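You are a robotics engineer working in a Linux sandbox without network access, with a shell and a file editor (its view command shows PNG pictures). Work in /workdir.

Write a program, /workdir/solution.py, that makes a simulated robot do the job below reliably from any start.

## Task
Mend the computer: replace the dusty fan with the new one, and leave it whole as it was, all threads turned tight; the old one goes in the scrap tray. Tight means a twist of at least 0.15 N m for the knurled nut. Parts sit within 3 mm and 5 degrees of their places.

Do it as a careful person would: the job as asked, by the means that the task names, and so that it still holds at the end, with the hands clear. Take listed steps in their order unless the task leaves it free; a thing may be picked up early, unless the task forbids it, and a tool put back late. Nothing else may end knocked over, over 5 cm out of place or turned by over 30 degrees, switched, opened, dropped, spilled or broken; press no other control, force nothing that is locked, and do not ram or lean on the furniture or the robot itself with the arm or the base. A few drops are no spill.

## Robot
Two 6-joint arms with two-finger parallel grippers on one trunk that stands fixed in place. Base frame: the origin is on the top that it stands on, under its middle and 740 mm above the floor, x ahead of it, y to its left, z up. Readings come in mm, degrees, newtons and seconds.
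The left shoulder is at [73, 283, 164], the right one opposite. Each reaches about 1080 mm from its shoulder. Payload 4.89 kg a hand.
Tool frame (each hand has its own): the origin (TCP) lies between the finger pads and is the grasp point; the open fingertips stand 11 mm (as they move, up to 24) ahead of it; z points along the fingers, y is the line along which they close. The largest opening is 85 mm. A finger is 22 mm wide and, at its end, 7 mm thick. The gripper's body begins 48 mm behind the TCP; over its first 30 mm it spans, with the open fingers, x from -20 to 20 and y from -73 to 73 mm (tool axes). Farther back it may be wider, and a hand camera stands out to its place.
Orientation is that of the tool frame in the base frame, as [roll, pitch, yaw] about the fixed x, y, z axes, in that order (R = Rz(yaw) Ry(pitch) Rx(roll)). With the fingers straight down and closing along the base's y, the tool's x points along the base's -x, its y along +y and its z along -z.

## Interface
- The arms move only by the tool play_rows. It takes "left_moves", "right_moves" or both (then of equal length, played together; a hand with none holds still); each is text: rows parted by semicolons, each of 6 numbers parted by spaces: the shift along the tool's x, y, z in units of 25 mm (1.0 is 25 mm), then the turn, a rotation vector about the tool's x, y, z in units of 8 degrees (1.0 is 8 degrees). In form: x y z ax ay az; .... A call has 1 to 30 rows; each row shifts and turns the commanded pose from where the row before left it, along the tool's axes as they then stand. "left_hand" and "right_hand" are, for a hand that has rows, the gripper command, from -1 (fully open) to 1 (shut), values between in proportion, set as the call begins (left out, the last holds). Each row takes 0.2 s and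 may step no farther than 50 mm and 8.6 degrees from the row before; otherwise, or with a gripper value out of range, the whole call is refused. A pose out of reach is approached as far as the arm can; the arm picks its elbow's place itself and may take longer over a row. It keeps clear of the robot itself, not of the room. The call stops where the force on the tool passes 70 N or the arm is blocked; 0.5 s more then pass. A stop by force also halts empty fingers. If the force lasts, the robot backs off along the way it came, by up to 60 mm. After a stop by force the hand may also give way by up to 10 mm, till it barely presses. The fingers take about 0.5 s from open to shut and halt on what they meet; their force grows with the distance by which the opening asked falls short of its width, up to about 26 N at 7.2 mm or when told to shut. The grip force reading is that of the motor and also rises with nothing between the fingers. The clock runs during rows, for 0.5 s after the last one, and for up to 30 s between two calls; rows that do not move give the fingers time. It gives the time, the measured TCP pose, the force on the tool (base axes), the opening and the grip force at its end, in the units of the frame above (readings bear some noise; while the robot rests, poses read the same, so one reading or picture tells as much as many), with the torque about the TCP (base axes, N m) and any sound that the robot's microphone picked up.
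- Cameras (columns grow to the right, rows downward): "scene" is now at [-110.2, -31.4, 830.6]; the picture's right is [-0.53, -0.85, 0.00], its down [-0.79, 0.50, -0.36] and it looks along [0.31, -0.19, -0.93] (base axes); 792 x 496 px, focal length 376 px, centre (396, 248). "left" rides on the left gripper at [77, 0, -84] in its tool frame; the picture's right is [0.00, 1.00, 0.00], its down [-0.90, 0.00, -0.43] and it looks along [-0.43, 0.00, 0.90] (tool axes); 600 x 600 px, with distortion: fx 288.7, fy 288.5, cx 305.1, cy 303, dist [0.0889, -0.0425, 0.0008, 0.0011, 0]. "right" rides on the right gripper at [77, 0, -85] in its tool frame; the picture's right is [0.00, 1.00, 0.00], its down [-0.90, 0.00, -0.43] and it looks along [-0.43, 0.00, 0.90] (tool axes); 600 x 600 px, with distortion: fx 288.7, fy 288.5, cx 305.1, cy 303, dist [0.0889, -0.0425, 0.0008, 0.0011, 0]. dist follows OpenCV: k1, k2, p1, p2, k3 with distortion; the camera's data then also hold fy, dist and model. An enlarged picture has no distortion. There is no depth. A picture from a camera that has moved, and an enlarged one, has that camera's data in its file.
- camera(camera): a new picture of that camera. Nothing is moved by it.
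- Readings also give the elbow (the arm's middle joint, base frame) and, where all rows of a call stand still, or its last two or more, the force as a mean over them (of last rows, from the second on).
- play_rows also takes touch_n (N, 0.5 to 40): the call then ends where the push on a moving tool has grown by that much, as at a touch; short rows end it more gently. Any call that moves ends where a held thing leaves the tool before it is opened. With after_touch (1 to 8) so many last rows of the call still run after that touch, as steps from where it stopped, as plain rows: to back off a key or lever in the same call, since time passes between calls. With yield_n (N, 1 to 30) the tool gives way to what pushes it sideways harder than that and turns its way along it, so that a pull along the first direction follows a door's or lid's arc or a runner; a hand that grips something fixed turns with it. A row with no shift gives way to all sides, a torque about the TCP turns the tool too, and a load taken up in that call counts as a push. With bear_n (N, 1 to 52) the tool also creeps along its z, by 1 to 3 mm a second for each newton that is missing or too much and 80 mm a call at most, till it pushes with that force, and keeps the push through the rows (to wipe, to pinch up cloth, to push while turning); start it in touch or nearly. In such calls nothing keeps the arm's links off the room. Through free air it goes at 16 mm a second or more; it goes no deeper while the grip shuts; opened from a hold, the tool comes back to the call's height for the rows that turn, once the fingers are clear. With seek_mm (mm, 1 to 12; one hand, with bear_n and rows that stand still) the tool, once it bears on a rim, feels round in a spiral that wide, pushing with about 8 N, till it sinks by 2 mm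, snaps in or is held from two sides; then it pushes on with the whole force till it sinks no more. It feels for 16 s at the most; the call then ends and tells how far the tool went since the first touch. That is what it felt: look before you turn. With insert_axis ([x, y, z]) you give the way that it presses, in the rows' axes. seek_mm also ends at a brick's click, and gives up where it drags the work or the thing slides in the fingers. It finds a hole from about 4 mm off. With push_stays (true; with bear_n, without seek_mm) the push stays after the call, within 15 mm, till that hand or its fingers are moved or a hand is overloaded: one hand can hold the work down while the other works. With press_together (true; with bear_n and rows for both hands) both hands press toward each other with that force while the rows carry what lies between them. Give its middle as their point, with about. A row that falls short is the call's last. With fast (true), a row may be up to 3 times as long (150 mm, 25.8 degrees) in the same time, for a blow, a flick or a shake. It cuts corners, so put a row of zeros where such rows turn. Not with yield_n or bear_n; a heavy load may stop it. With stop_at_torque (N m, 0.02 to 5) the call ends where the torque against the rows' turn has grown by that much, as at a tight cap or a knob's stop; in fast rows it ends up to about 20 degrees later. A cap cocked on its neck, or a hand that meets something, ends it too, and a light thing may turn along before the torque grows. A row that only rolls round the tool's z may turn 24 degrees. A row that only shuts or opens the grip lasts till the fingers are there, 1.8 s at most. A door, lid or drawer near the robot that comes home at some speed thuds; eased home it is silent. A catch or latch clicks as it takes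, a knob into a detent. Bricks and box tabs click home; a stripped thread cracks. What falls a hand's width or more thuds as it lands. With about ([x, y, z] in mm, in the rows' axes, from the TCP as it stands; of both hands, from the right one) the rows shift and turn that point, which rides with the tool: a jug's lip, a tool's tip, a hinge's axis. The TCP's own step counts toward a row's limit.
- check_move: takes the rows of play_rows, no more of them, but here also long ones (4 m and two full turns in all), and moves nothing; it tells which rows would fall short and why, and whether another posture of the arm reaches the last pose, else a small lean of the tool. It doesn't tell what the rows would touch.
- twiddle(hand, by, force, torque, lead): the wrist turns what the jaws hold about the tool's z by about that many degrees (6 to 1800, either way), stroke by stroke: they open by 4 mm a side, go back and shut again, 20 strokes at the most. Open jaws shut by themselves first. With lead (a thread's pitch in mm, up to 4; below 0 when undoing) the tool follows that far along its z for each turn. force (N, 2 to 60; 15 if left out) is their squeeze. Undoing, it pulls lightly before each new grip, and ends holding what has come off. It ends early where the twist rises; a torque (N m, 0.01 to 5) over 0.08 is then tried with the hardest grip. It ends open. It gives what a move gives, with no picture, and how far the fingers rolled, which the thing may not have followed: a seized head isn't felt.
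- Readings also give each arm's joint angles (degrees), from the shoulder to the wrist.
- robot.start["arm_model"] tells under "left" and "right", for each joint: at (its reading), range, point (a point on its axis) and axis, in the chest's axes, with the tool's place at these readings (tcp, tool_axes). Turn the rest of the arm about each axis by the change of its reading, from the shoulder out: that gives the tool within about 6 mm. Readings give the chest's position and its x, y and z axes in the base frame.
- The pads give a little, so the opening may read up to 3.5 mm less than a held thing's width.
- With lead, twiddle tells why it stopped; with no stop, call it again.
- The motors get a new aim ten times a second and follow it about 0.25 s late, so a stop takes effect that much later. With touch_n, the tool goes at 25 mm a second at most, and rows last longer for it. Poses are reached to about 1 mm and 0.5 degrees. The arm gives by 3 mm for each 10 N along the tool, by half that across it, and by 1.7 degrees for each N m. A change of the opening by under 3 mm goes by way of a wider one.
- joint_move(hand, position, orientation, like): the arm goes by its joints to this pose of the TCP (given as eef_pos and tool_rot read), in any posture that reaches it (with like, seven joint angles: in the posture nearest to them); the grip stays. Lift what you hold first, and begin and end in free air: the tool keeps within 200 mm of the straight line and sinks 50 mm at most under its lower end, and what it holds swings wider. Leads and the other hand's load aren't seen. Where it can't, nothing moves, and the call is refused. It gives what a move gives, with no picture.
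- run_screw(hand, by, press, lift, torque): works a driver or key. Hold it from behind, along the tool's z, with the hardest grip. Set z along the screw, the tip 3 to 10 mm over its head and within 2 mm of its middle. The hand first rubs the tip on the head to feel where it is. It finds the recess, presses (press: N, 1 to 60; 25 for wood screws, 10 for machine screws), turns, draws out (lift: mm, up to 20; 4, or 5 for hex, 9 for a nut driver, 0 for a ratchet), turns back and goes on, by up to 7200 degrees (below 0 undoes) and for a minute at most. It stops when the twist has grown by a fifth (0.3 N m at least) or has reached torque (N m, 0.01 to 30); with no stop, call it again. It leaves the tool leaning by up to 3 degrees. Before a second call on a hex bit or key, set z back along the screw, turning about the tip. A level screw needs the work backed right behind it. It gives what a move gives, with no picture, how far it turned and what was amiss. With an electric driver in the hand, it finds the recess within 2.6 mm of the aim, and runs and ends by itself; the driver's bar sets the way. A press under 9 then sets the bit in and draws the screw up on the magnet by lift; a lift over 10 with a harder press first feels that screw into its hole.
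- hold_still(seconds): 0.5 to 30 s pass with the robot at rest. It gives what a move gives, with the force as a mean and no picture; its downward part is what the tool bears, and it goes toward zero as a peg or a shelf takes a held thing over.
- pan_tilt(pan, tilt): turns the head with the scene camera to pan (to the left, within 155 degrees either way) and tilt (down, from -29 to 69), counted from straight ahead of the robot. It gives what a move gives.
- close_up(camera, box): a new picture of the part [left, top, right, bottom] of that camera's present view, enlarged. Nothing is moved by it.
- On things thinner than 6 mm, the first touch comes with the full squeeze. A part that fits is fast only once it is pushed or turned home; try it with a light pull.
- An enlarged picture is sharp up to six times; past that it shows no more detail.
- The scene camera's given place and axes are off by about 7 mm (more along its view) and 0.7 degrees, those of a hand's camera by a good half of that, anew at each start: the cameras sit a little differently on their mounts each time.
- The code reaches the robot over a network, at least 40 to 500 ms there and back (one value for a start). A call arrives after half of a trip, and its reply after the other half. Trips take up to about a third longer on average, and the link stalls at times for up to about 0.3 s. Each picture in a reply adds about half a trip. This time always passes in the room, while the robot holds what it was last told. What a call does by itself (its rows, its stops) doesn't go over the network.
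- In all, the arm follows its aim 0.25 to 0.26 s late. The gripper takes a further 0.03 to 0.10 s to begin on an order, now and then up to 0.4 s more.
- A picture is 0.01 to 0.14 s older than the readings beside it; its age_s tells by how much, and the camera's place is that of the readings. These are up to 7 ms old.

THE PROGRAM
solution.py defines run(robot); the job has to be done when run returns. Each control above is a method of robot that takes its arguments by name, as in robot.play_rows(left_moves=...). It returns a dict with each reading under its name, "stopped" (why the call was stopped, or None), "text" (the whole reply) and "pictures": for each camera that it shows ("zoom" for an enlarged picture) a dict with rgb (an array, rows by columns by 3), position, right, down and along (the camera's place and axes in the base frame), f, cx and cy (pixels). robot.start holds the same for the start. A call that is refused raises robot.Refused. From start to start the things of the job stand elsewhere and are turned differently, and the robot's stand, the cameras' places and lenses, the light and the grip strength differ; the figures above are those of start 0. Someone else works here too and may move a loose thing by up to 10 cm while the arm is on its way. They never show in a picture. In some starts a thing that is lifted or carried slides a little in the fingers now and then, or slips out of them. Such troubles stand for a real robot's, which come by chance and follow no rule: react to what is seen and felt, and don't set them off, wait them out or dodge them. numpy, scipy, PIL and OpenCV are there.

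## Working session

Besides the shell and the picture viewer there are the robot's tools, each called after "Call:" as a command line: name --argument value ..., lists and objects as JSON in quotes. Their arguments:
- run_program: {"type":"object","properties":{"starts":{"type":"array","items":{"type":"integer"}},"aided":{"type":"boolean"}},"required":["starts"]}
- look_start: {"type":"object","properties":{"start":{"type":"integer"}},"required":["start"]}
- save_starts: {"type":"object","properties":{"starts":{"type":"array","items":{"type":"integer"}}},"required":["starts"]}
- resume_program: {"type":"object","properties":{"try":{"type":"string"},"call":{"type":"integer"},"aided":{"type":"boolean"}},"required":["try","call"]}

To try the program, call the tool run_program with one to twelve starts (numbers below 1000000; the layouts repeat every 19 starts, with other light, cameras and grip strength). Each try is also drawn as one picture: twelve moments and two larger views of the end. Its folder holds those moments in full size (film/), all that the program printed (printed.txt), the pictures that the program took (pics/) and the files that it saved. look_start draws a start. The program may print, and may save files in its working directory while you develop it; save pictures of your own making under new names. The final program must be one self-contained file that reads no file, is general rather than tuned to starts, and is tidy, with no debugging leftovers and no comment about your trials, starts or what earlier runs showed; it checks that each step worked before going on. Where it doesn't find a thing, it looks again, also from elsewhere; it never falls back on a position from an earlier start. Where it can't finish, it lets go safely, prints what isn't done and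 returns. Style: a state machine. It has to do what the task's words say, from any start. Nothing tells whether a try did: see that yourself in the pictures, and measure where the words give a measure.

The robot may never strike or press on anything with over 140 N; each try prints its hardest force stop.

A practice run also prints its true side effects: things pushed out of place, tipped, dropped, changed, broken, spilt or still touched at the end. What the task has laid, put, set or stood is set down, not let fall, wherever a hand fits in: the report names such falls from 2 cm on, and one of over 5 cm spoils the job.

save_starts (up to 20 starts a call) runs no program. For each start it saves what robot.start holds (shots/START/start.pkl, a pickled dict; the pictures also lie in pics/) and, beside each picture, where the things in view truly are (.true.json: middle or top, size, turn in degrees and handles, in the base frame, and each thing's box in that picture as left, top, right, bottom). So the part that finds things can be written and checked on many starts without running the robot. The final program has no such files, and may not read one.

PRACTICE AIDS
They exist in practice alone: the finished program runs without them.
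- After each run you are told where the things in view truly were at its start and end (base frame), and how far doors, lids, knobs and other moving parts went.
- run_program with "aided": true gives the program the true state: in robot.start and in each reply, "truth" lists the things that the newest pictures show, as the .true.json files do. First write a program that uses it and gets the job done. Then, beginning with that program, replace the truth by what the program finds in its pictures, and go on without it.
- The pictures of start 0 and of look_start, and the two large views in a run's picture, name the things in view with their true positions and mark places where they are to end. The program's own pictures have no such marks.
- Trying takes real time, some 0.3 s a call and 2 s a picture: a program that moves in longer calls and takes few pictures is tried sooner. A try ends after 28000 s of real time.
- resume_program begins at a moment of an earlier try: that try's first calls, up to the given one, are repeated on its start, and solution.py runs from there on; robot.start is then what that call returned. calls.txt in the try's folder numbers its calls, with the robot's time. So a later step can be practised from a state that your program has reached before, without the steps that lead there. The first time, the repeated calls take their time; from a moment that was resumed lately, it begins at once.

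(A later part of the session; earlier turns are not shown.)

View /workdir/runs/017_start9/film.png

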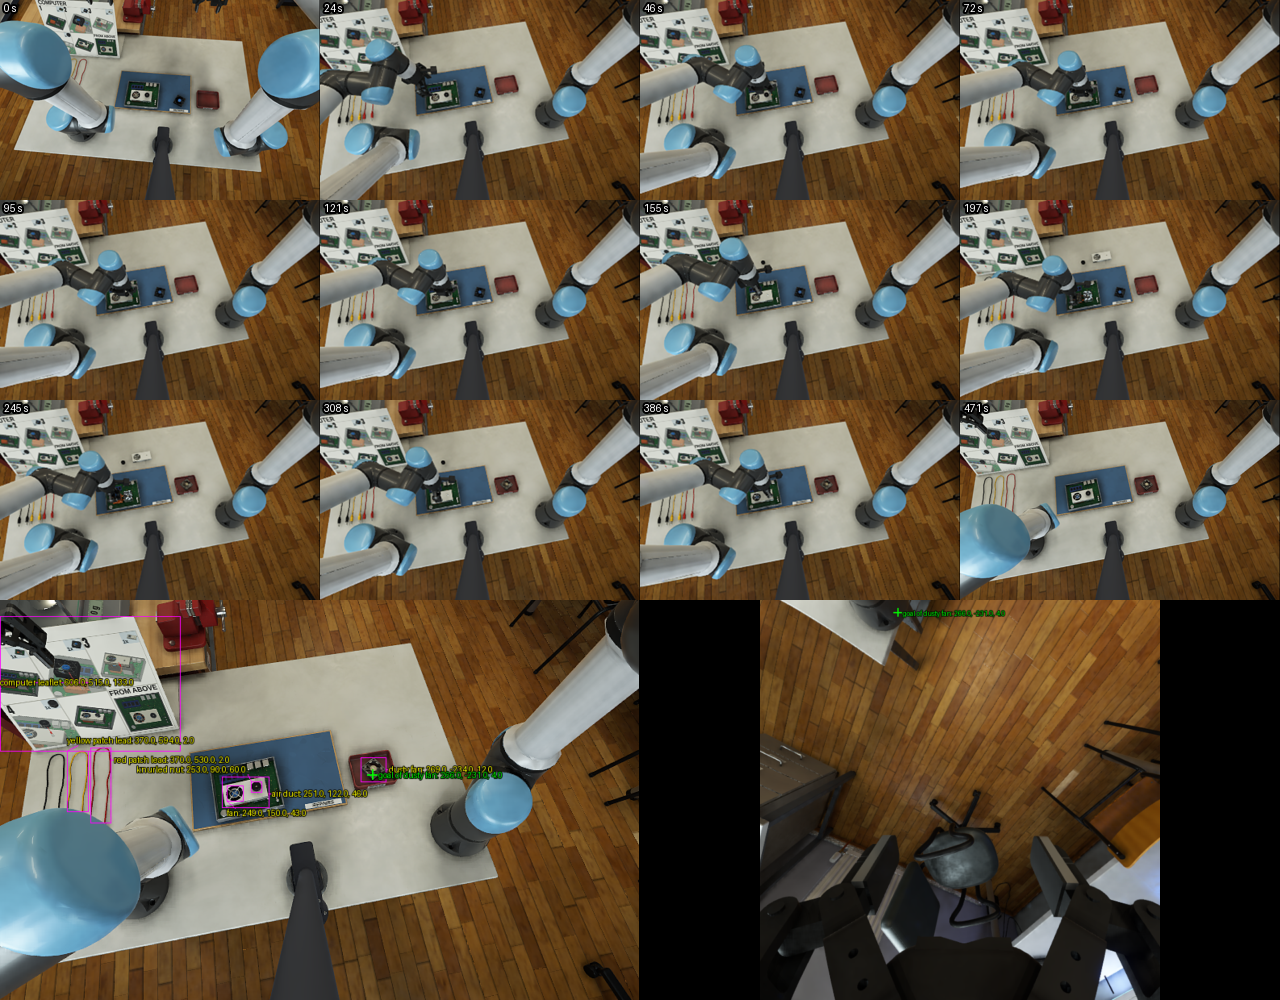

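```bash
cd /workdir; cut -c1-210 runs/017_start9/printed.txt | sed -n 1,150p
```

```text
== SURVEY after call 0 t=0
      #1 play_rows 
      #2 play_rows 
      #3 t=9 rows3  -> [560.6, 323.7, 401.2] [180.0, 0.0, -180.0] F[-1.0, 0.1, -0.2] Tz0.02 gap 84.9 j6 -4 
      #4 t=11 rows6 {'left_hand': -1.0} -> [402.0, 419.4, 403.0] [-179.9, 0.1, -180.0] F[0.0, -0.5, 0.3] Tz0.02 gap 84.9 j6 -23 
      #5 pan_tilt {'pan': -10, 'tilt': 69}
      #6 camera {'camera': 'scene'}
    see computer ok: [251.9 135.7  53.2] yaw -89.8 tilt 0.0 share 0.85 n 494
    see new fan ok: [254.5 -74.1  21.9] yaw -25.5 tilt 0.0 share 0.88 n 180 | true [246.0, -76.0, 18.0] 154.0 tilt 0
    see scrap tray ok: [ 271.  -227.2   34.5] yaw -89.8 tilt 0.0 share 0.58 n 132
== CALIBRATE after call 6 t=12
      #7 t=17 rows9  -> [253.1, 137.4, 399.4] [179.9, 0.0, -180.0] F[0.1, -0.3, -0.9] Tz0.01 gap 84.9 j6 33 
      #8 t=19 rows6  -> [279.8, 134.3, 228.3] [180.0, 0.0, -180.0] F[0.3, -0.3, -0.6] Tz0.01 gap 84.9 j6 31 
      #9 t=20 rows3 {'left_hand': -1.0} -> [279.8, 134.3, 228.3] [180.0, 0.0, -180.0] F[-0.3, 0.6, -0.2] Tz0.02 gap 84.9 j6 31 
      #10 close_up {'camera': 'left', 'box': [161, 78, 450, 368]}
    see computer ok: [248.7 128.7  50.4] yaw -89.8 tilt 0.2 share 0.96 n 554 | true [264.0, 130.0, 37.0] -90.0 tilt 0
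      #11 t=24 rows13  -> [265.4, 159.6, 156.4] [-179.9, -15.1, -89.9] F[-0.1, 0.2, 0.2] Tz-0.03 gap 84.9 j6 106 
      #12 t=25 rows3 {'left_hand': -1.0} -> [265.4, 159.6, 156.4] [-179.9, -15.0, -90.0] F[0.3, -0.4, -0.8] Tz-0.02 gap 84.9 j6 106 
      #13 close_up {'camera': 'left', 'box': [152, 103, 460, 412]}
    see computer ok: [248.9 131.9  50.1] yaw -89.8 tilt 0.2 share 0.95 n 578 | true [264.0, 130.0, 37.0] -90.0 tilt 0
      #14 t=29 rows13  -> [264.9, 130.4, 128.0] [179.8, 14.9, -179.8] F[-0.8, -0.5, 0.1] Tz0.00 gap 84.9 j6 39 
      #15 t=30 rows3 {'left_hand': -1.0} -> [264.8, 130.4, 128.0] [179.8, 14.9, -179.7] F[0.0, -0.2, 0.8] Tz0.02 gap 84.9 j6 39 
      #16 close_up {'camera': 'left', 'box': [68, 0, 528, 460]}
    see computer ok: [248.1 130.4  50.2] yaw -89.9 tilt 0.2 share 0.95 n 596 | true [264.0, 130.0, 37.0] -90.0 tilt 0
      #17 t=34 rows13  -> [277.1, 106.2, 135.1] [180.0, 0.0, 90.1] F[0.8, -0.1, -0.3] Tz0.01 gap 84.9 j6 -55 
      #18 t=35 rows3 {'left_hand': -1.0} -> [277.1, 106.3, 135.1] [179.9, 0.0, 90.2] F[0.4, 0.0, -0.1] Tz0.02 gap 84.9 j6 -55 
      #19 close_up {'camera': 'left', 'box': [77, 12, 477, 412]}
    see computer ok: [246.8 130.9  55.6] yaw -89.8 tilt 0.1 share 0.91 n 544 | true [264.0, 130.0, 37.0] -90.0 tilt 0
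      #20 t=38 rows10  -> [247.5, 141.2, 134.4] [179.8, 0.0, 24.9] F[-0.5, -0.1, -0.3] Tz-0.03 gap 84.9 j6 -123 
      #21 t=40 rows3 {'left_hand': -1.0} -> [247.6, 141.1, 134.1] [179.8, 0.0, 25.0] F[0.8, -0.3, -0.4] Tz-0.03 gap 84.9 j6 -122 
      #22 close_up {'camera': 'left', 'box': [131, 0, 574, 443]}
    see computer ok: [246.5 131.   54.2] yaw -90.0 tilt 0.3 share 0.92 n 652 | true [264.0, 130.0, 37.0] -90.0 tilt 0
== UNSCREW after call 22 t=40
      #23 t=42 rows3  -> [247.5, 130.3, 149.3] [179.8, 0.0, 25.0] F[-0.2, -0.6, 1.0] Tz-0.02 gap 84.9 j6 -121 
      #24 close_up {'camera': 'left', 'box': [110, 0, 570, 460]}
    see computer ok: [246.4 130.7  54.4] yaw -89.9 tilt 0.0 share 0.92 n 400 | true [264.0, 130.0, 37.0] -90.0 tilt 0
      #25 t=44 rows7 {'left_hand': 0.0117647058823529} -> [246.3, 98.9, 108.8] [-179.9, 0.2, -8.9] F[-0.3, 0.6, -0.4] Tz-0.03 gap 42.3 j6 -150 
      #26 close_up {'camera': 'left', 'box': [29, 59, 412, 442]}
    see computer ok: [246.7 130.8  54. ] yaw -89.9 tilt 0.1 share 0.93 n 322 | true [264.0, 130.0, 37.0] -90.0 tilt 0
    see nut ok: [246.8  98.4  68. ] yaw -89.9 tilt 0.1 share 1.00 n 48 | true [246.0, 100.0, 60.0] -90.0 tilt 0
      #27 t=45 rows2  -> [247.1, 98.7, 109.8] [-180.0, 0.2, -8.9] F[-0.5, 0.5, 0.0] Tz0.02 gap 42.3 j6 -150 
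      #28 t=46 rows2  -> [247.0, 98.7, 109.8] [-180.0, 0.2, -8.9] F[0.2, 0.7, 0.3] Tz0.00 gap 42.3 j6 -150 
      #29 t=47 rows2  -> [245.8, 97.9, 108.7] [-179.9, 0.2, -8.9] F[-0.1, 0.7, 0.4] Tz0.00 gap 42.3 j6 -150 
      #30 t=48 rows2  -> [247.2, 98.7, 108.6] [-180.0, 0.2, -8.9] F[-0.8, 0.0, 0.5] Tz0.00 gap 42.3 j6 -150 
      #31 t=50 rows9 {'touch_n': 6} -> [246.5, 98.9, 82.0] [-179.9, 0.2, -8.9] F[-0.8, -0.4, -0.3] Tz-0.03 gap 42.3 j6 -150 
      #32 close_up {'camera': 'left', 'box': [0, 40, 438, 478]}
    see computer ok: [246.5 131.1  54.4] yaw -89.9 tilt 0.1 share 0.92 n 295 | true [264.0, 130.0, 37.0] -90.0 tilt 0
    see nut ok: [246.6  98.7  68.6] yaw -89.9 tilt 0.1 share 0.98 n 48 | true [246.0, 100.0, 60.0] -90.0 tilt 0
      #33 t=52 rows3 {'left_hand': 1.0} -> [246.5, 99.7, 82.2] [-179.8, 0.2, -8.9] F[-0.2, 3.5, 1.3] Tz-0.08 gap 24.7 j6 -150 
      #34 t=55 rows13  -> [246.1, 99.4, 82.8] [179.8, 0.4, -69.1] F[-6.4, 6.5, 5.1] Tz0.01 gap 24.5 j6 150 
      #35 t=57 rows3 {'left_hand': 0.0117647058823529} -> [246.1, 99.4, 82.8] [179.8, 0.4, -69.1] F[0.9, -0.4, 0.0] Tz0.00 gap 42.4 j6 150 
      #36 t=60 rows13  -> [247.6, 98.4, 81.7] [-180.0, 0.2, -9.0] F[-0.2, -0.3, 0.2] Tz0.02 gap 42.4 j6 -150 
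      #37 close_up {'camera': 'left', 'box': [0, 45, 436, 480]}
    see computer ok: [246.5 130.6  54.1] yaw -89.9 tilt 0.1 share 0.93 n 290 | true [264.0, 130.0, 37.0] -90.0 tilt 0
    see nut ok: [246.6  98.2  69. ] yaw -89.9 tilt 0.1 share 1.00 n 48 | true [246.0, 100.0, 61.0] -147.0 tilt 0
      #38 t=61 rows2  -> [247.3, 98.5, 82.2] [180.0, 0.2, -8.7] F[-0.2, -0.3, 0.1] Tz-0.03 gap 42.4 j6 -150 
      #39 t=62 rows2  -> [246.4, 98.5, 83.3] [180.0, 0.2, -8.7] F[0.7, -0.1, -0.4] Tz0.01 gap 42.4 j6 -150 
      #40 t=63 rows3 {'left_hand': 1.0} -> [246.5, 98.9, 83.2] [-179.8, 0.2, -8.7] F[-0.3, 3.5, 1.3] Tz-0.02 gap 24.6 j6 -150 
      #41 t=66 rows13  -> [246.1, 98.4, 83.8] [179.9, 0.2, -68.9] F[-0.4, 5.0, 4.0] Tz-0.02 gap 24.6 j6 150 
      #42 t=68 rows3 {'left_hand': 0.0117647058823529} -> [246.1, 98.4, 83.7] [179.8, 0.2, -68.9] F[0.9, -0.3, 0.0] Tz-0.02 gap 42.4 j6 150 
      #43 t=72 rows13  -> [245.6, 99.2, 82.3] [179.8, 0.3, -9.1] F[0.0, 0.7, -0.4] Tz0.02 gap 42.4 j6 -150 
      #44 close_up {'camera': 'left', 'box': [0, 39, 438, 476]}
    see computer ok: [246.3 130.4  54.8] yaw -89.9 tilt 0.2 share 0.93 n 298 | true [264.0, 129.0, 37.0] -90.0 tilt 0
    see nut ok: [246.4  98.   70.2] yaw -89.9 tilt 0.2 share 1.00 n 48 | true [246.0, 99.0, 61.0] 154.0 tilt 0
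      #45 t=73 rows2  -> [246.1, 97.2, 83.2] [180.0, 0.2, -8.9] F[-0.4, 0.4, -0.1] Tz0.00 gap 42.4 j6 -150 
      #46 t=74 rows2  -> [246.3, 98.2, 84.1] [180.0, 0.2, -8.9] F[-0.4, 0.2, 0.3] Tz0.00 gap 42.4 j6 -150 
      #47 t=75 rows3 {'left_hand': 1.0} -> [246.5, 98.9, 84.3] [-179.9, 0.2, -8.9] F[1.1, 2.5, -0.1] Tz-0.01 gap 24.2 j6 -150 
      #48 t=78 rows13  -> [246.1, 98.3, 84.8] [179.8, 0.1, -68.8] F[-4.3, 1.5, 4.0] Tz-0.02 gap 24.2 j6 150 
      #49 t=80 rows3 {'left_hand': 0.0117647058823529} -> [246.1, 98.3, 84.8] [179.8, 0.1, -68.8] F[0.6, -0.4, 0.8] Tz0.02 gap 42.0 j6 150 
      #50 t=83 rows13  -> [247.0, 98.9, 83.8] [-179.9, 0.1, -9.1] F[-0.1, 0.5, 0.0] Tz-0.01 gap 42.0 j6 -150 
      #51 close_up {'camera': 'left', 'box': [0, 43, 437, 479]}
    see computer ok: [246.5 129.8  54.4] yaw -89.8 tilt 0.2 share 0.94 n 299 | true [264.0, 129.0, 37.0] -90.0 tilt 0
    see nut ok: [246.6  97.4  70.5] yaw -89.8 tilt 0.2 share 1.00 n 48 | true [246.0, 99.0, 62.0] 95.0 tilt 0
      #52 t=84 rows2  -> [247.0, 97.0, 84.7] [-179.9, 0.0, -8.8] F[0.8, 0.1, 0.7] Tz-0.01 gap 42.0 j6 -150 
      #53 t=85 rows2  -> [247.0, 97.1, 84.7] [-179.9, 0.0, -8.8] F[-0.4, -0.8, 1.5] Tz0.01 gap 42.0 j6 -150 
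      #54 t=87 rows3 {'left_hand': 1.0} -> [247.1, 98.1, 84.6] [-179.7, 0.0, -8.8] F[0.3, 3.4, 0.5] Tz-0.02 gap 24.0 j6 -150 
      #55 t=90 rows13  -> [247.2, 96.7, 84.9] [179.8, -0.4, -68.9] F[2.8, -3.9, -0.1] Tz-0.01 gap 24.0 j6 150 
      #56 t=92 rows3 {'left_hand': 0.0117647058823529} -> [247.2, 96.7, 84.8] [179.8, -0.4, -68.9] F[0.4, 1.0, 0.3] Tz-0.01 gap 42.0 j6 150 
      #57 t=95 rows13  -> [247.2, 97.6, 85.2] [-179.9, 0.0, -9.2] F[-0.3, -0.1, -0.7] Tz-0.01 gap 42.7 j6 -150 
      #58 close_up {'camera': 'left', 'box': [0, 44, 433, 477]}
    see computer ok: [246.8 128.8  54.2] yaw -89.2 tilt 0.2 share 0.93 n 300 | true [264.0, 128.0, 37.0] -89.0 tilt 0
    see nut ok: [247.2  96.5  70.9] yaw -89.2 tilt 0.2 share 1.00 n 48 | true [247.0, 98.0, 63.0] 35.0 tilt 0
      #59 t=96 rows2  -> [245.8, 96.8, 85.2] [180.0, -0.1, -8.9] F[0.5, -0.5, -0.5] Tz0.01 gap 42.7 j6 -150 
      #60 t=97 rows2  -> [246.9, 96.6, 85.1] [180.0, -0.1, -8.9] F[0.1, -0.2, -0.2] Tz0.00 gap 42.7 j6 -150 
      #61 t=98 rows3 {'left_hand': 1.0} -> [246.9, 97.3, 85.3] [-179.8, 0.0, -9.0] F[-1.3, 2.9, 0.9] Tz-0.02 gap 24.1 j6 -150 
      #62 t=101 rows13  -> [246.7, 96.8, 85.7] [179.8, 0.1, -69.0] F[-2.7, 5.6, 3.8] Tz-0.01 gap 24.1 j6 150 
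      #63 t=103 rows3 {'left_hand': 0.0117647058823529} -> [246.7, 96.8, 85.7] [179.8, 0.0, -68.9] F[0.3, -0.1, -0.4] Tz-0.01 gap 42.0 j6 150 
      #64 t=106 rows13  -> [247.2, 96.6, 84.4] [-179.9, 0.2, -9.1] F[0.3, 0.3, -0.3] Tz0.00 gap 42.4 j6 -150 
      #65 close_up {'camera': 'left', 'box': [0, 42, 434, 476]}
    see computer ok: [246.5 128.3  54.2] yaw -89.3 tilt 0.2 share 0.93 n 299 | true [264.0, 128.0, 37.0] -89.0 tilt 0
    see nut ok: [246.9  95.9  71.7] yaw -89.3 tilt 0.2 share 1.00 n 48 | true [246.0, 97.0, 63.0] -25.0 tilt 0
      #66 t=108 rows2  -> [247.2, 96.8, 84.4] [-179.9, 0.2, -8.8] F[-0.5, 0.2, 0.2] Tz0.02 gap 41.9 j6 -150 
      #67 t=108 rows2  -> [247.0, 95.7, 85.3] [-179.9, 0.2, -8.8] F[-0.4, 0.5, 0.3] Tz-0.02 gap 41.9 j6 -150 
      #68 t=110 rows3 {'left_hand': 1.0} -> [247.4, 96.8, 85.4] [-179.7, 0.2, -8.8] F[1.4, 3.2, 0.7] Tz0.00 gap 24.1 j6 -150 
      #69 t=113 rows13  -> [247.1, 95.9, 86.1] [179.9, -0.2, -68.9] F[0.5, 0.6, 0.3] Tz0.00 gap 24.1 j6 150 
      #70 t=114 rows3 {'left_hand': 0.0117647058823529} -> [247.1, 95.9, 86.1] [179.8, -0.2, -68.9] F[-0.9, 0.2, 0.2] Tz0.00 gap 42.1 j6 150 
      #71 t=118 rows13  -> [246.9, 96.3, 85.8] [179.8, 0.2, -9.3] F[1.1, 0.2, -0.2] Tz-0.01 gap 42.1 j6 -150 
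      #72 close_up {'camera': 'left', 'box': [0, 42, 433, 475]}
    see computer ok: [247.  127.7  54.3] yaw -88.9 tilt 0.2 share 0.94 n 301 | true [264.0, 127.0, 37.0] -89.0 tilt 0
    see nut ok: [247.7  95.3  72.4] yaw -88.9 tilt 0.2 share 1.00 n 48 | true [247.0, 96.0, 64.0] -84.0 tilt 0
      #73 t=119 rows2  -> [247.4, 94.8, 85.7] [179.7, 0.1, -9.0] F[0.7, 0.4, 0.5] Tz-0.01 gap 42.1 j6 -150 
      #74 t=120 rows2  -> [247.5, 95.6, 86.6] [179.7, 0.1, -9.0] F[0.0, 0.5, -0.5] Tz-0.01 gap 42.3 j6 -150 
      #75 t=121 rows3 {'left_hand': 1.0} -> [247.8, 96.2, 86.9] [180.0, 0.3, -9.0] F[-3.7, 4.6, 1.2] Tz0.00 gap 24.2 j6 -150 
      #76 t=124 rows13  -> [246.9, 95.3, 87.7] [179.9, 0.2, -68.9] F[0.6, 5.2, 3.8] Tz-0.02 gap 24.2 j6 150 
      #77 t=125 rows6 {'touch_n': 4} -> [246.9, 95.3, 87.7] [179.8, 0.2, -68.9] F[0.4, 0.3, 0.3] Tz0.02 gap 24.2 j6 150 ['stopped in row 3 (left hand): the force on the tool changed by as much as was asked; the
      #78 t=126 rows2  -> [246.9, 95.3, 87.6] [180.0, 0.2, -69.3] F[-5.2, 4.8, 3.7] Tz-0.01 gap 24.2 j6 150 
      #79 t=128 rows3 {'left_hand': 0.0117647058823529} -> [246.9, 95.3, 87.6] [179.9, 0.2, -69.3] F[-0.1, -0.2, -0.4] Tz0.00 gap 42.0 j6 150 
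      #80 t=131 rows13  -> [248.3, 94.6, 86.6] [179.9, 0.0, -9.5] F[0.1, -0.6, 0.5] Tz0.00 gap 42.5 j6 -150 
      #81 close_up {'camera': 'left', 'box': [0, 45, 432, 477]}
    see computer ok: [246.7 127.4  54.4] yaw -89.0 tilt 0.2 share 0.94 n 295 | true [264.0, 127.0, 37.0] -89.0 tilt 0
    see nut ok: [247.3  95.   73. ] yaw -89.0 tilt 0.2 share 1.00 n 48 | true [247.0, 96.0, 65.0] -145.0 tilt 0
      #82 t=132 rows2  -> [248.3, 94.6, 86.6] [179.9, 0.0, -9.2] F[-0.6, 0.7, -0.2] Tz-0.02 gap 42.5 j6 -150 
      #83 t=133 rows2  -> [247.2, 94.8, 86.7] [179.9, 0.0, -9.2] F[0.1, 0.8, -0.9] Tz0.03 gap 42.5 j6 -150 
      #84 t=135 rows3 {'left_hand': 1.0} -> [247.4, 95.7, 86.4] [-179.9, 0.0, -9.2] F[0.1, 3.1, 0.5] Tz0.05 gap 24.1 j6 -150 
      #85 t=138 rows13  -> [247.0, 95.3, 86.6] [-179.9, -0.1, -69.2] F[-0.2, -0.5, 0.5] Tz0.04 gap 24.1 j6 150 
      #86 t=140 rows6 {'touch_n': 4} -> [246.0, 95.5, 92.8] [-179.9, -0.1, -69.1] F[0.3, 0.1, 0.6] Tz0.01 gap 24.1 j6 150 
== STOW_NUT after call 86 t=140
      #87 t=144 rows20  -> [482.9, 103.2, 63.9] [-179.7, -0.2, -69.2] F[-0.6, 0.3, -0.8] Tz-0.01 gap 24.1 j6 133 
      #88 t=146 rows7 {'touch_n': 6} -> [483.8, 103.8, 36.5] [-179.7, -0.2, -69.1] F[-0.7, -0.3, -0.1] Tz-0.03 gap 24.1 j6 133 
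      #89 t=148 rows8 {'touch_n': 4} -> [483.9, 103.8, 29.0] [-179.7, -0.2, -69.1] F[-0.4, -0.5, 0.3] Tz-0.02 gap 24.1 j6 133 ['stopped in row 7 (left hand): the force on the tool changed by as much as was aske
      #90 t=149 rows5 {'touch_n': 4} -> [483.9, 103.8, 29.0] [-179.7, -0.2, -69.1] F[0.3, -0.2, 0.4] Tz0.00 gap 24.1 j6 133 ['stopped in row 2 (left hand): the force on the tool changed by as much as was asked;
      #91 t=150 rows3 {'left_hand': 0.0117647058823529} -> [483.9, 103.8, 29.0] [-179.7, -0.2, -69.1] F[0.9, 0.3, -0.1] Tz-0.01 gap 41.9 j6 133 
      #92 t=152 rows5  -> [484.4, 103.5, 69.3] [-179.7, -0.2, -69.1] F[0.0, 0.4, 0.1] Tz-0.01 gap 41.9 j6 133 
      #93 close_up {'camera': 'left', 'box': [233, 240, 375, 383]}
    see nut ok: [484.2 103.2  14.6] yaw -69.1 tilt 0.4 share 1.00 n 48 | true [484.0, 105.0, 7.0] 156.0 tilt 0
== STOW_DUCT after call 93 t=152
      #94 t=155 rows11  -> [247.4, 128.6, 149.7] [180.0, -0.1, -69.1] F[0.9, 0.2, -0.6] Tz-0.01 gap 41.9 j6 145 
      #95 close_up {'camera': 'left', 'box': [99, 0, 538, 439]}
    see computer ok: [246.7 126.9  54.4] yaw -88.9 tilt 0.2 share 0.96 n 333 | true [264.0, 126.0, 37.0] -89.0 tilt 0
      #96 t=157 rows5 {'left_hand': -0.6941176470588235} -> [246.3, 127.7, 108.7] [179.6, -0.2, -88.9] F[0.1, 0.5, -0.5] Tz0.01 gap 72.1 j6 126 
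      #97 t=159 rows7 {'touch_n': 6} -> [246.8, 127.1, 76.4] [179.5, -0.2, -88.9] F[0.3, -0.4, -1.2] Tz-0.02 gap 72.1 j6 126 
      #98 close_up {'camera': 'left', 'box': [142, 158, 459, 475]}
    see duct ok: [247.2 126.6  54.1] yaw -89.0 tilt 0.2 share 0.95 n 174 | true [246.0, 128.0, 46.0] -89.0 tilt 0
      #99 t=160 rows2  -> [247.4, 125.7, 75.4] [179.6, -0.2, -88.9] F[0.1, 0.7, 0.4] Tz0.01 gap 72.1 j6 126 
      #100 t=161 rows2  -> [247.4, 126.8, 74.9] [179.6, -0.2, -88.8] F[-0.2, -0.3, 0.0] Tz0.01 gap 72.1 j6 126 
      #101 t=163 rows7 {'touch_n': 6} -> [247.9, 126.5, 62.3] [179.5, -0.2, -88.8] F[0.4, 0.5, 0.5] Tz0.01 gap 72.1 j6 126 
      #102 close_up {'camera': 'left', 'box': [132, 160, 474, 501]}
    see duct ok: [247.2 126.2  53.9] yaw -89.0 tilt 0.2 share 0.96 n 148 | true [246.0, 128.0, 46.0] -89.0 tilt 0
      #103 t=164 rows2  -> [247.0, 126.8, 62.2] [179.6, -0.2, -88.9] F[0.4, 0.7, -0.5] Tz0.02 gap 72.1 j6 126 
      #104 t=165 rows2  -> [247.1, 126.8, 62.1] [179.6, -0.2, -88.9] F[0.4, 0.1, 0.1] Tz0.00 gap 72.1 j6 126 
      #105 t=166 rows2  -> [247.3, 125.0, 62.3] [179.6, -0.2, -88.9] F[-0.9, -0.2, -0.3] Tz-0.01 gap 72.1 j6 126 
      #106 t=167 rows2  -> [247.5, 126.1, 62.2] [179.6, -0.2, -88.9] F[0.0, -0.3, 0.0] Tz0.00 gap 72.1 j6 126 
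      #107 t=168 rows3 {'left_hand': 1.0} -> [247.2, 126.1, 62.2] [179.5, -0.2, -88.9] F[-0.2, -0.4, 0.4] Tz-0.01 gap 56.9 j6 126 
      #108 t=170 rows6 {'touch_n': 12} -> [245.6, 126.4, 79.9] [179.5, -0.2, -88.9] F[0.1, 0.2, 0.7] Tz0.00 gap 56.9 j6 126 
      #109 t=176 rows24  -> [504.0, -11.5, 54.8] [179.8, -0.1, -88.9] F[-0.1, -0.4, -0.9] Tz0.02 gap 56.9 j6 123 
      #110 t=177 rows6 {'touch_n': 6} -> [503.5, -11.8, 32.5] [179.8, -0.1, -88.9] F[0.6, -0.6, -1.4] Tz-0.02 gap 56.9 j6 123 
      #111 t=179 rows8 {'touch_n': 4} -> [503.5, -12.5, 23.0] [179.7, -0.1, -88.9] F[0.7, 0.0, 0.3] Tz0.03 gap 56.9 j6 123 ['stopped in row 7 (left hand): the force on the tool changed by as much as was asked; 
      #112 t=180 rows3 {'touch_n': 4} -> [504.3, -12.5, 23.1] [179.6, -0.1, -88.9] F[0.5, 0.8, 0.6] Tz-0.01 gap 56.9 j6 123 ['stopped in row 3 (left hand): the force on the tool changed by as much as was asked;
      #113 t=182 rows3 {'left_hand': -0.6941176470588235} -> [504.2, -12.5, 23.1] [-179.9, -0.2, -88.9] F[-0.1, 0.1, 0.3] Tz0.01 gap 72.6 j6 123 
      #114 t=184 rows6  -> [503.3, -10.9, 69.6] [-179.9, -0.2, -88.9] F[0.3, 0.1, 0.6] Tz0.02 gap 72.6 j6 123 
```

```bash
cd /workdir; cut -c1-190 runs/017_start9/printed.txt | sed -n 150,300p | sed "s/{'camera': 'left', 'box'://; s/stopped in row/STOP/; s/the force on the tool changed.*//"
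```

```text
      #114 t=184 rows6  -> [503.3, -10.9, 69.6] [-179.9, -0.2, -88.9] F[0.3, 0.1, 0.6] Tz0.02 gap 72.6 j6 123 
      #115 close_up  [165, 155, 437, 427]}
    see duct ok: [505.  -11.6  14.5] yaw -88.9 tilt 0.4 share 0.99 n 174 | true [504.0, -10.0, 7.0] -89.0 tilt 0
== SCRAP_FAN after call 115 t=184
      #116 t=187 rows13  -> [269.4, -228.1, 110.0] [-179.7, 0.0, -88.9] F[0.5, 0.1, 0.5] Tz0.03 gap 72.6 j6 152 
      #117 close_up  [116, 82, 491, 458]}
    see scrap tray NO: [ 269.  -223.5   30.7] yaw -90.1 tilt 0.0 share 0.38 n 162 | true [266.0, -231.0, 13.0] -90.0 tilt 0
    see scrap tray ok: [ 266.3 -234.6   30.2] yaw -90.2 tilt 0.0 share 0.75 n 162 | true [266.0, -231.0, 13.0] -90.0 tilt 0
      #118 t=191 rows14  -> [243.6, 128.5, 145.0] [-179.7, -0.1, -88.9] F[-0.8, -0.4, 0.5] Tz-0.04 gap 72.6 j6 126 
      #119 close_up  [51, 14, 483, 446]}
    see computer ok: [246.7 126.8  54.2] yaw -88.9 tilt 0.2 share 0.98 n 327 | true [264.0, 126.0, 37.0] -89.0 tilt 0
      #120 t=192 rows4 {'left_hand': -0.5529411764705883} -> [244.0, 156.5, 106.6] [-179.7, -0.1, -88.9] F[0.0, -0.4, 0.6] Tz-0.01 gap 65.5 j6 122 
      #121 t=194 rows7 {'touch_n': 6} -> [244.9, 153.6, 73.9] [-179.7, -0.1, -88.9] F[0.3, 0.1, 0.2] Tz0.02 gap 65.5 j6 122 
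      #122 close_up  [178, 215, 421, 459]}
    see dusty fan ok: [246.5 154.8  50.7] yaw -89.0 tilt 0.2 share 0.98 n 180 | true [246.0, 156.0, 43.0] -89.0 tilt 0
      #123 t=196 rows2  -> [246.7, 153.7, 73.3] [-179.7, -0.1, -88.9] F[-0.8, 0.9, 0.3] Tz-0.02 gap 65.5 j6 122 
      #124 t=196 rows2  -> [246.2, 155.2, 72.8] [-179.7, -0.1, -88.9] F[0.4, 0.2, -0.7] Tz-0.01 gap 65.5 j6 122 
      #125 t=198 rows2  -> [246.2, 155.2, 72.8] [-179.7, -0.1, -88.9] F[0.4, 0.3, 1.0] Tz0.02 gap 65.5 j6 122 
      #126 t=198 rows2  -> [247.0, 154.1, 73.6] [-179.7, -0.1, -88.9] F[0.9, -1.0, -0.6] Tz0.02 gap 65.5 j6 122 
      #127 t=199 rows2  -> [246.1, 155.1, 73.7] [-179.7, -0.1, -88.9] F[0.2, 0.2, 0.4] Tz0.02 gap 65.5 j6 122 
      #128 t=200 rows2  -> [246.2, 155.2, 72.7] [-179.7, -0.1, -88.9] F[-0.3, 0.3, 0.2] Tz-0.01 gap 65.5 j6 122 
      #129 t=202 rows7 {'touch_n': 6} -> [245.9, 154.7, 59.4] [-179.7, -0.1, -88.9] F[0.0, -0.7, -0.9] Tz-0.01 gap 65.5 j6 122 
      #130 close_up  [164, 216, 437, 489]}
    see dusty fan ok: [246.7 154.7  50.6] yaw -89.0 tilt 0.2 share 0.98 n 180 | true [246.0, 156.0, 43.0] -89.0 tilt 0
      #131 t=204 rows2  -> [245.9, 154.8, 59.5] [-179.7, -0.1, -88.9] F[-0.5, -0.5, -0.3] Tz-0.01 gap 65.5 j6 122 
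      #132 t=204 rows2  -> [246.7, 154.6, 58.4] [-179.7, -0.1, -88.9] F[0.3, -0.4, -0.8] Tz-0.03 gap 65.5 j6 122 
      #133 t=205 rows2  -> [246.9, 154.7, 59.3] [-179.7, -0.1, -88.9] F[-0.5, -0.9, 0.9] Tz0.01 gap 65.5 j6 122 
      #134 t=207 rows3 {'left_hand': 1.0} -> [246.4, 154.6, 59.4] [179.9, -0.1, -88.9] F[-4.2, 0.7, 1.2] Tz0.01 gap 49.7 j6 122 
      #135 t=208 rows5 {'touch_n': 12} -> [247.3, 155.0, 71.7] [-179.9, -0.1, -88.9] F[0.8, -0.4, -0.6] Tz0.04 gap 49.7 j6 121 
      #136 t=215 rows30  -> [264.9, -235.4, 55.1] [-179.5, 0.3, -150.3] F[-0.6, 0.4, -0.7] Tz-0.04 gap 49.7 j6 91 
      #137 t=216 rows1  -> [265.0, -235.2, 54.9] [-179.9, 0.6, -150.3] F[0.1, -0.4, -0.9] Tz-0.01 gap 49.7 j6 91 
      #138 close_up  [136, 143, 485, 493]}
    see dusty fan ok: [ 267.  -235.5   46.1] yaw -150.4 tilt 1.0 share 0.98 n 148 held [-2.2  1.4 -9.2 -0.   0.5 -0.1] | true [266.0, -234.0, 38.0] -150.0 tilt 1
    see scrap tray ok: [ 265.4 -232.5   28.6] yaw -90.2 tilt 0.0 share 0.70 n 108 | true [266.0, -231.0, 13.0] -90.0 tilt 0
      #139 t=217 rows4 {'touch_n': 6} -> [264.8, -235.0, 41.4] [-179.8, 0.6, -150.3] F[0.2, 0.1, 0.6] Tz-0.04 gap 49.7 j6 91 
      #140 t=220 rows8 {'touch_n': 4} -> [264.6, -235.6, 28.6] [-179.8, 0.6, -150.3] F[0.0, 0.2, 1.0] Tz0.04 gap 49.7 j6 91 ['STOP 8 (left hand): 
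      #141 t=221 rows2 {'touch_n': 4} -> [267.5, -234.9, 28.3] [-179.9, -0.1, -150.3] F[-0.4, 0.5, 1.9] Tz0.00 gap 49.7 j6 91 
      #142 t=222 rows3 {'left_hand': -0.45882352941176463} -> [267.5, -234.6, 26.9] [-179.9, -0.1, -150.3] F[0.1, 0.2, 0.2] Tz0.00 gap 61.7 j6 91 
      #143 t=224 rows6  -> [267.1, -230.2, 108.2] [-179.9, -0.1, -150.3] F[-0.1, -0.6, 0.4] Tz0.00 gap 61.7 j6 91 
      #144 close_up  [106, 31, 525, 450]}
    see scrap tray ok: [ 265.9 -232.7   28.7] yaw -90.2 tilt 0.0 share 0.78 n 155 | true [266.0, -231.0, 13.0] -90.0 tilt 0
      #145 close_up  [155, 118, 460, 422]}
    see dusty fan ok: [ 269.3 -235.7   19.4] yaw -60.3 tilt 0.0 share 0.98 n 180 | true [269.0, -234.0, 12.0] -150.0 tilt 0
== FIT_FAN after call 145 t=224
      #146 t=226 rows8  -> [256.3, -73.1, 83.9] [-179.8, -0.1, -150.3] F[-0.3, 0.2, -0.1] Tz-0.01 gap 61.7 j6 83 
      #147 close_up  [145, 127, 452, 434]}
    see new fan NO: [253.7 -74.2  24.7] yaw -25.7 tilt 0.0 share 0.19 n 200 | true [246.0, -77.0, 18.0] 154.0 tilt 0
    see new fan ok: [247.1 -78.4  25.7] yaw -25.5 tilt 0.0 share 0.99 n 180 | true [246.0, -77.0, 18.0] 154.0 tilt 0
      #148 t=229 rows9 {'left_hand': -0.5529411764705883} -> [248.4, -78.3, 68.6] [180.0, -0.1, 154.5] F[0.5, -0.5, -0.5] Tz0.06 gap 65.8 j6 29 
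      #149 t=231 rows5 {'touch_n': 6} -> [248.1, -78.8, 49.9] [-179.9, -0.1, 154.6] F[-0.2, -0.2, 0.5] Tz-0.01 gap 65.8 j6 29 
      #150 close_up  [181, 211, 424, 454]}
    see new fan ok: [246.8 -78.5  25.8] yaw 154.6 tilt 0.0 share 1.00 n 180 | true [246.0, -77.0, 18.0] 154.0 tilt 0
      #151 t=232 rows2  -> [248.1, -78.7, 49.9] [-179.9, -0.1, 154.6] F[1.4, -0.5, 0.2] Tz0.03 gap 65.8 j6 29 
      #152 t=233 rows2  -> [247.2, -78.6, 48.8] [-179.9, -0.1, 154.6] F[0.0, -0.2, 0.2] Tz0.01 gap 65.8 j6 29 
      #153 t=235 rows7 {'touch_n': 6} -> [246.1, -78.6, 32.6] [-180.0, -0.1, 154.6] F[0.3, 0.5, 0.7] Tz0.00 gap 65.8 j6 30 
      #154 close_up  [164, 218, 441, 495]}
    see new fan ok: [247.  -78.6  25.8] yaw 154.6 tilt 0.0 share 1.00 n 180 | true [246.0, -77.0, 18.0] 154.0 tilt 0
      #155 t=236 rows2  -> [247.0, -78.9, 34.1] [-179.9, -0.1, 154.6] F[-0.3, -0.1, -0.3] Tz0.00 gap 65.8 j6 29 
      #156 t=238 rows3 {'left_hand': 1.0} -> [247.0, -78.9, 34.4] [-179.9, -0.1, 154.6] F[-0.5, 0.0, -0.3] Tz0.01 gap 50.2 j6 29 
      #157 t=243 rows21  -> [245.6, 154.1, 95.3] [179.7, -0.2, -88.8] F[0.6, 0.2, -0.4] Tz-0.03 gap 50.2 j6 122 
      #158 close_up  [54, 34, 457, 437]}
    see new fan ok: [246.1 152.1  85.9] yaw -88.9 tilt 0.6 share 0.93 n 150 held [ 0.3  1.4 -9.4 -0.1  0.4 -0.1] | true [245.0, 153.0, 78.0] -89.0 tilt 0
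    see computer ok: [247.1 127.1  54.2] yaw -89.0 tilt 0.2 share 0.99 n 268 | true [264.0, 126.0, 37.0] -89.0 tilt 0
      #159 t=244 rows2  -> [245.6, 154.0, 95.3] [179.7, -0.2, -88.9] F[-0.1, 0.0, 0.0] Tz0.03 gap 50.2 j6 122 
      #160 t=245 rows2  -> [244.7, 155.3, 95.9] [179.7, -0.2, -88.9] F[-0.1, 0.0, 0.1] Tz0.00 gap 50.2 j6 121 
      #161 t=246 rows2  -> [244.7, 155.3, 95.9] [179.7, -0.2, -88.9] F[0.8, 0.0, 0.3] Tz0.03 gap 50.2 j6 121 
      #162 t=247 rows2  -> [245.6, 155.2, 94.8] [179.7, -0.2, -88.9] F[-0.1, 0.3, -0.1] Tz0.00 gap 50.2 j6 121 
      #163 t=249 rows6 {'touch_n': 6} -> [245.7, 154.4, 75.1] [179.7, -0.2, -88.9] F[0.0, 0.0, 0.6] Tz-0.01 gap 50.2 j6 121 
      #164 close_up  [18, 0, 478, 460]}
    see new fan ok: [246.5 151.8  65.9] yaw -88.8 tilt 0.5 share 0.91 n 150 held [ 0.3  1.5 -9.3 -0.   0.3  0. ] | true [246.0, 153.0, 58.0] -89.0 tilt 0
    see computer ok: [247.2 126.9  54. ] yaw -89.0 tilt 0.2 share 0.97 n 268 | true [264.0, 126.0, 37.0] -89.0 tilt 0
      #165 t=250 rows2  -> [245.9, 155.0, 73.9] [179.7, -0.2, -88.9] F[0.7, 0.1, 0.2] Tz0.02 gap 50.2 j6 121 
      #166 t=251 rows2  -> [244.9, 155.4, 74.0] [179.7, -0.2, -88.9] F[-0.2, 0.2, 0.9] Tz-0.01 gap 50.2 j6 121 
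      #167 t=252 rows2  -> [245.8, 155.1, 73.8] [179.7, -0.2, -88.9] F[-0.8, -0.1, 0.6] Tz-0.02 gap 50.2 j6 121 
      #168 t=253 rows2  -> [245.8, 154.5, 73.1] [179.7, -0.3, -88.9] F[0.3, 0.3, -1.2] Tz0.01 gap 50.2 j6 121 
      #169 t=254 rows2  -> [245.8, 154.5, 73.0] [179.7, -0.2, -88.9] F[0.3, -0.4, -0.8] Tz-0.01 gap 50.2 j6 121 
      #170 t=255 rows2  -> [244.7, 154.8, 72.8] [179.7, -0.2, -88.9] F[0.1, 0.5, -0.1] Tz-0.03 gap 50.2 j6 121 
      #171 t=256 rows8 {'touch_n': 6} -> [244.6, 154.7, 68.7] [179.7, -0.2, -88.9] F[0.0, 0.3, 1.2] Tz-0.01 gap 50.2 j6 122 ['STOP 4 (left hand): 
      #172 t=257 rows5 {'touch_n': 6} -> [244.5, 154.7, 68.7] [179.7, -0.2, -88.9] F[0.1, -0.3, 1.3] Tz0.04 gap 50.2 j6 122 ['STOP 3 (left hand): 
      #173 t=261 rows3 {'bear_n': 8, 'seek_mm': 4} -> [246.1, 156.6, 59.6] [-179.9, 0.0, -88.9] F[1.1, -0.6, 0.5] Tz0.01 gap 50.2 j6 121 ['the left tool went since the first touch: [1.0, 1.4
      #174 t=262 rows3 {'left_hand': -0.5529411764705883} -> [246.0, 156.6, 59.5] [-179.9, 0.0, -88.9] F[0.1, 0.3, 0.1] Tz0.01 gap 65.6 j6 121 
      #175 t=264 rows6  -> [246.5, 155.0, 108.6] [-179.9, 0.0, -88.9] F[-0.2, 0.0, 0.1] Tz-0.02 gap 65.6 j6 122 
      #176 close_up  [80, 33, 444, 397]}
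    see computer ok: [247.  126.8  54. ] yaw -89.0 tilt 0.2 share 0.98 n 312 | true [264.0, 126.0, 37.0] -89.0 tilt 0
    see new fan ok: [246.7 154.5  49.7] yaw -88.6 tilt 0.7 share 0.92 n 180 | true [246.0, 155.0, 43.0] -89.0 tilt 0
== FIT_DUCT after call 176 t=264
      #177 t=268 rows13  -> [502.8, -8.1, 91.7] [-180.0, 0.0, -88.9] F[0.1, -0.4, 1.0] Tz0.01 gap 65.6 j6 123 
      #178 close_up  [148, 113, 450, 416]}
    see duct ok: [504.9 -11.6  14.5] yaw -88.9 tilt 0.4 share 0.96 n 155 | true [504.0, -10.0, 7.0] -89.0 tilt 0
      #179 t=269 rows3 {'left_hand': -0.6941176470588235} -> [503.7, -7.8, 69.0] [179.5, 0.1, -88.9] F[-0.6, 0.5, -0.3] Tz-0.01 gap 72.8 j6 122 
      #180 t=271 rows7 {'touch_n': 6} -> [504.2, -11.7, 34.6] [179.6, 0.1, -88.9] F[-0.7, -0.1, -0.5] Tz-0.04 gap 72.8 j6 123 
      #181 close_up  [139, 158, 459, 478]}
    see duct ok: [505.1 -11.9  14.5] yaw -88.9 tilt 0.4 share 0.89 n 174 | true [504.0, -10.0, 7.0] -89.0 tilt 0
      #182 t=272 rows2  -> [504.1, -11.6, 34.6] [179.6, 0.1, -88.9] F[0.4, 0.5, -0.2] Tz-0.01 gap 72.8 j6 123 
      #183 t=273 rows2  -> [504.1, -11.6, 34.6] [179.6, 0.1, -88.9] F[0.8, -0.3, 1.6] Tz0.00 gap 72.8 j6 123 
      #184 t=274 rows2  -> [504.8, -11.6, 35.8] [179.6, 0.1, -88.9] F[0.1, -0.5, 0.8] Tz-0.04 gap 72.8 j6 123 
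      #185 t=276 rows7 {'touch_n': 6} -> [505.7, -11.5, 23.8] [179.6, 0.1, -88.9] F[0.2, -0.8, -0.4] Tz-0.05 gap 72.8 j6 123 
      #186 close_up  [132, 157, 473, 498]}
    see duct ok: [505.1 -11.8  14.4] yaw -88.9 tilt 0.4 share 0.87 n 149 | true [504.0, -10.0, 7.0] -89.0 tilt 0
      #187 t=277 rows2  -> [505.9, -11.5, 22.7] [179.6, 0.1, -88.9] F[-0.1, -0.2, 0.5] Tz-0.02 gap 72.8 j6 123 
      #188 t=278 rows2  -> [505.9, -11.5, 22.8] [179.6, 0.1, -88.9] F[-0.4, 0.0, -0.3] Tz0.04 gap 72.8 j6 123 
      #189 t=279 rows2  -> [505.6, -12.6, 22.9] [179.6, 0.1, -88.9] F[-0.1, 0.5, 0.5] Tz0.00 gap 72.8 j6 123 
      #190 t=280 rows2  -> [504.4, -12.4, 23.9] [179.6, 0.1, -88.9] F[-0.8, -0.2, 0.1] Tz0.02 gap 72.8 j6 123 
      #191 t=281 rows2  -> [504.6, -11.4, 22.8] [179.6, 0.1, -88.9] F[0.9, -0.1, 0.2] Tz-0.03 gap 72.8 j6 123 
      #192 t=282 rows2  -> [506.0, -11.7, 21.8] [179.6, 0.1, -88.9] F[0.2, -0.4, 1.1] Tz-0.04 gap 72.8 j6 123 
      #193 t=283 rows3 {'left_hand': 1.0} -> [506.0, -11.7, 22.0] [179.6, 0.1, -88.9] F[-0.4, 0.9, 0.0] Tz-0.02 gap 57.0 j6 123 
      #194 t=289 rows26  -> [246.7, 127.2, 94.9] [179.6, 0.1, -88.9] F[0.4, 0.4, -0.6] Tz-0.01 gap 57.0 j6 126 
      #195 close_up  [73, 114, 444, 486]}
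    see duct ok: [247.  127.3  87.5] yaw -88.8 tilt 0.4 share 0.95 n 115 held [-2.   1.3 -7.4  0.2 -0.2 -0. ] | true [246.0, 129.0, 80.0] -89.0 tilt 0
    see computer ok: [246.9 126.8  54. ] yaw -88.9 tilt 0.2 share 0.98 n 228 | true [264.0, 126.0, 37.0] -89.0 tilt 0
      #196 t=290 rows2  -> [245.6, 126.5, 94.7] [179.6, 0.1, -88.9] F[0.4, -0.6, -0.3] Tz0.04 gap 57.0 j6 126 
      #197 t=291 rows2  -> [246.4, 125.1, 94.6] [179.6, 0.1, -88.9] F[-0.9, 0.0, -0.3] Tz0.05 gap 57.0 j6 126 
      #198 t=292 rows2  -> [246.4, 125.1, 94.6] [179.6, 0.1, -88.9] F[-0.5, 0.4, -0.2] Tz-0.03 gap 57.0 j6 126 
      #199 t=293 rows2  -> [245.2, 124.5, 94.5] [179.6, 0.1, -88.9] F[-0.4, -0.5, -0.6] Tz0.00 gap 57.0 j6 126 
      #200 t=294 rows4 {'touch_n': 6} -> [245.5, 125.3, 80.0] [179.6, 0.1, -88.9] F[0.5, -0.2, -0.3] Tz-0.02 gap 57.0 j6 126 
      #201 close_up  [49, 100, 453, 504]}
    see duct ok: [246.  124.6  72.4] yaw -88.8 tilt 0.3 share 0.89 n 114 held [-1.4  1.3 -7.2  0.4  0.1  0. ] | true [245.0, 127.0, 65.0] -89.0 tilt 0
    see computer ok: [247.  126.8  53.7] yaw -89.0 tilt 0.2 share 0.95 n 222 | true [264.0, 126.0, 37.0] -89.0 tilt 0
      #202 t=296 rows2  -> [245.4, 125.4, 78.6] [179.6, 0.1, -88.9] F[-0.4, 0.6, -0.1] Tz-0.02 gap 57.0 j6 126 
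      #203 t=297 rows11 {'touch_n': 6} -> [245.5, 124.1, 75.0] [179.6, 0.1, -88.9] F[-0.2, -1.0, 0.7] Tz-0.02 gap 57.0 j6 126 ['STOP 4 (left hand): 
      #204 t=298 rows9 {'touch_n': 6} -> [245.5, 124.1, 74.9] [179.6, -0.2, -88.9] F[-0.2, 0.3, 0.5] Tz0.01 gap 57.0 j6 126 ['STOP 3 (left hand): 
      #205 t=305 rows3 {'bear_n': 8, 'seek_mm': 4} -> [245.7, 126.7, 61.1] [179.5, 0.0, -88.9] F[1.2, 0.0, 0.7] Tz0.02 gap 57.0 j6 126 ['the left tool went since the first touch: [0.2, 3.5, 
      #206 t=306 rows3 {'left_hand': -0.6941176470588235} -> [245.7, 126.7, 61.0] [179.5, -0.1, -88.9] F[0.1, -0.1, -0.2] Tz0.01 gap 72.6 j6 126 
      #207 t=308 rows6  -> [246.0, 128.3, 108.1] [179.5, -0.1, -88.9] F[-0.8, -0.3, -0.1] Tz0.00 gap 72.6 j6 126 
      #208 close_up  [93, 99, 428, 434]}
    see computer ok: [247.2 126.9  54.2] yaw -89.0 tilt 0.2 share 0.97 n 300 | true [264.0, 126.0, 37.0] -89.0 tilt 0
    see duct ok: [246.4 126.8  54.1] yaw -88.9 tilt 0.2 share 0.96 n 174 | true [246.0, 128.0, 46.0] -89.0 tilt 0
== FIT_NUT after call 208 t=308
      #209 t=311 rows11  -> [485.7, 103.5, 70.6] [-180.0, -0.1, -88.9] F[-0.2, -0.4, 0.0] Tz-0.04 gap 72.6 j6 113 
      #210 close_up  [181, 183, 414, 417]}
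    see nut ok: [484.3 102.9  15.5] yaw -69.1 tilt 0.4 share 0.96 n 48 | true [484.0, 105.0, 7.0] 156.0 tilt 0
      #211 t=313 rows4 {'left_hand': 0.0117647058823529} -> [485.2, 102.4, 70.9] [-179.4, -0.2, -99.1] F[0.1, 0.2, 0.1] Tz0.01 gap 41.6 j6 103 
      #212 t=315 rows6 {'touch_n': 6} -> [484.2, 102.0, 42.4] [-179.4, -0.2, -99.1] F[1.0, 0.2, 0.5] Tz-0.03 gap 41.6 j6 103 
      #213 close_up  [199, 232, 402, 435]}
    see nut ok: [484.3 103.4  14.9] yaw -69.1 tilt 0.4 share 0.98 n 48 | true [484.0, 105.0, 7.0] 156.0 tilt 0
      #214 t=316 rows2  -> [484.4, 103.2, 42.5] [-179.4, -0.2, -99.1] F[0.3, -0.2, 0.2] Tz0.00 gap 41.6 j6 103 
      #215 t=318 rows7 {'touch_n': 6} -> [484.4, 103.2, 29.0] [-179.5, -0.2, -99.1] F[0.4, 0.1, 0.5] Tz-0.02 gap 41.6 j6 103 
      #216 close_up  [188, 236, 410, 457]}
    see nut ok: [484.4 103.3  15.1] yaw -69.1 tilt 0.4 share 1.00 n 48 | true [484.0, 105.0, 7.0] 156.0 tilt 0
      #217 t=319 rows3 {'left_hand': 1.0} -> [484.5, 103.2, 29.0] [-179.4, -0.2, -99.1] F[-0.3, 0.2, 0.2] Tz-0.01 gap 24.2 j6 103 
      #218 t=324 rows22  -> [248.3, 93.6, 103.8] [179.9, -0.1, -99.1] F[-1.0, 0.2, -0.6] Tz-0.01 gap 24.2 j6 120 
      #219 close_up  [106, 167, 416, 477]}
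    see nut ok: [248.6  93.3  91.1] yaw -99.0 tilt 1.7 share 0.72 n 32 held [ -1.6   1.  -12.9   0.    1.9   0. ] | true [249.0, 95.0, 83.0] 157.0 tilt 1
    see computer ok: [246.8 126.8  54.2] yaw -89.0 tilt 0.2 share 0.93 n 198 | true [264.0, 126.0, 37.0] -89.0 tilt 0
      #220 t=325 rows2  -> [246.4, 93.5, 103.2] [179.8, -1.1, -99.1] F[0.3, 0.7, -0.3] Tz0.00 gap 24.2 j6 120 
      #221 t=326 rows2  -> [246.9, 94.7, 103.0] [179.9, -1.6, -99.1] F[-0.5, 0.3, 0.6] Tz0.00 gap 24.2 j6 119 
      #222 t=327 rows2  -> [246.4, 93.6, 103.0] [179.9, -1.6, -99.1] F[-0.4, -0.2, -0.3] Tz0.02 gap 24.2 j6 119 
      #223 t=328 rows2 {'touch_n': 6} -> [246.5, 92.8, 96.4] [179.9, -1.6, -99.1] F[0.1, 0.2, -0.3] Tz0.00 gap 24.2 j6 119 
      #224 close_up  [97, 173, 418, 494]}
    see nut ok: [247.2  92.4  83.1] yaw -99.0 tilt 0.4 share 1.00 n 35 held [ -1.9   1.4 -13.3   0.    1.9   0. ] | true [247.0, 94.0, 75.0] 157.0 tilt 2
    see computer ok: [246.8 126.9  53.8] yaw -88.9 tilt 0.2 share 0.97 n 177 | true [264.0, 126.0, 37.0] -89.0 tilt 0
```

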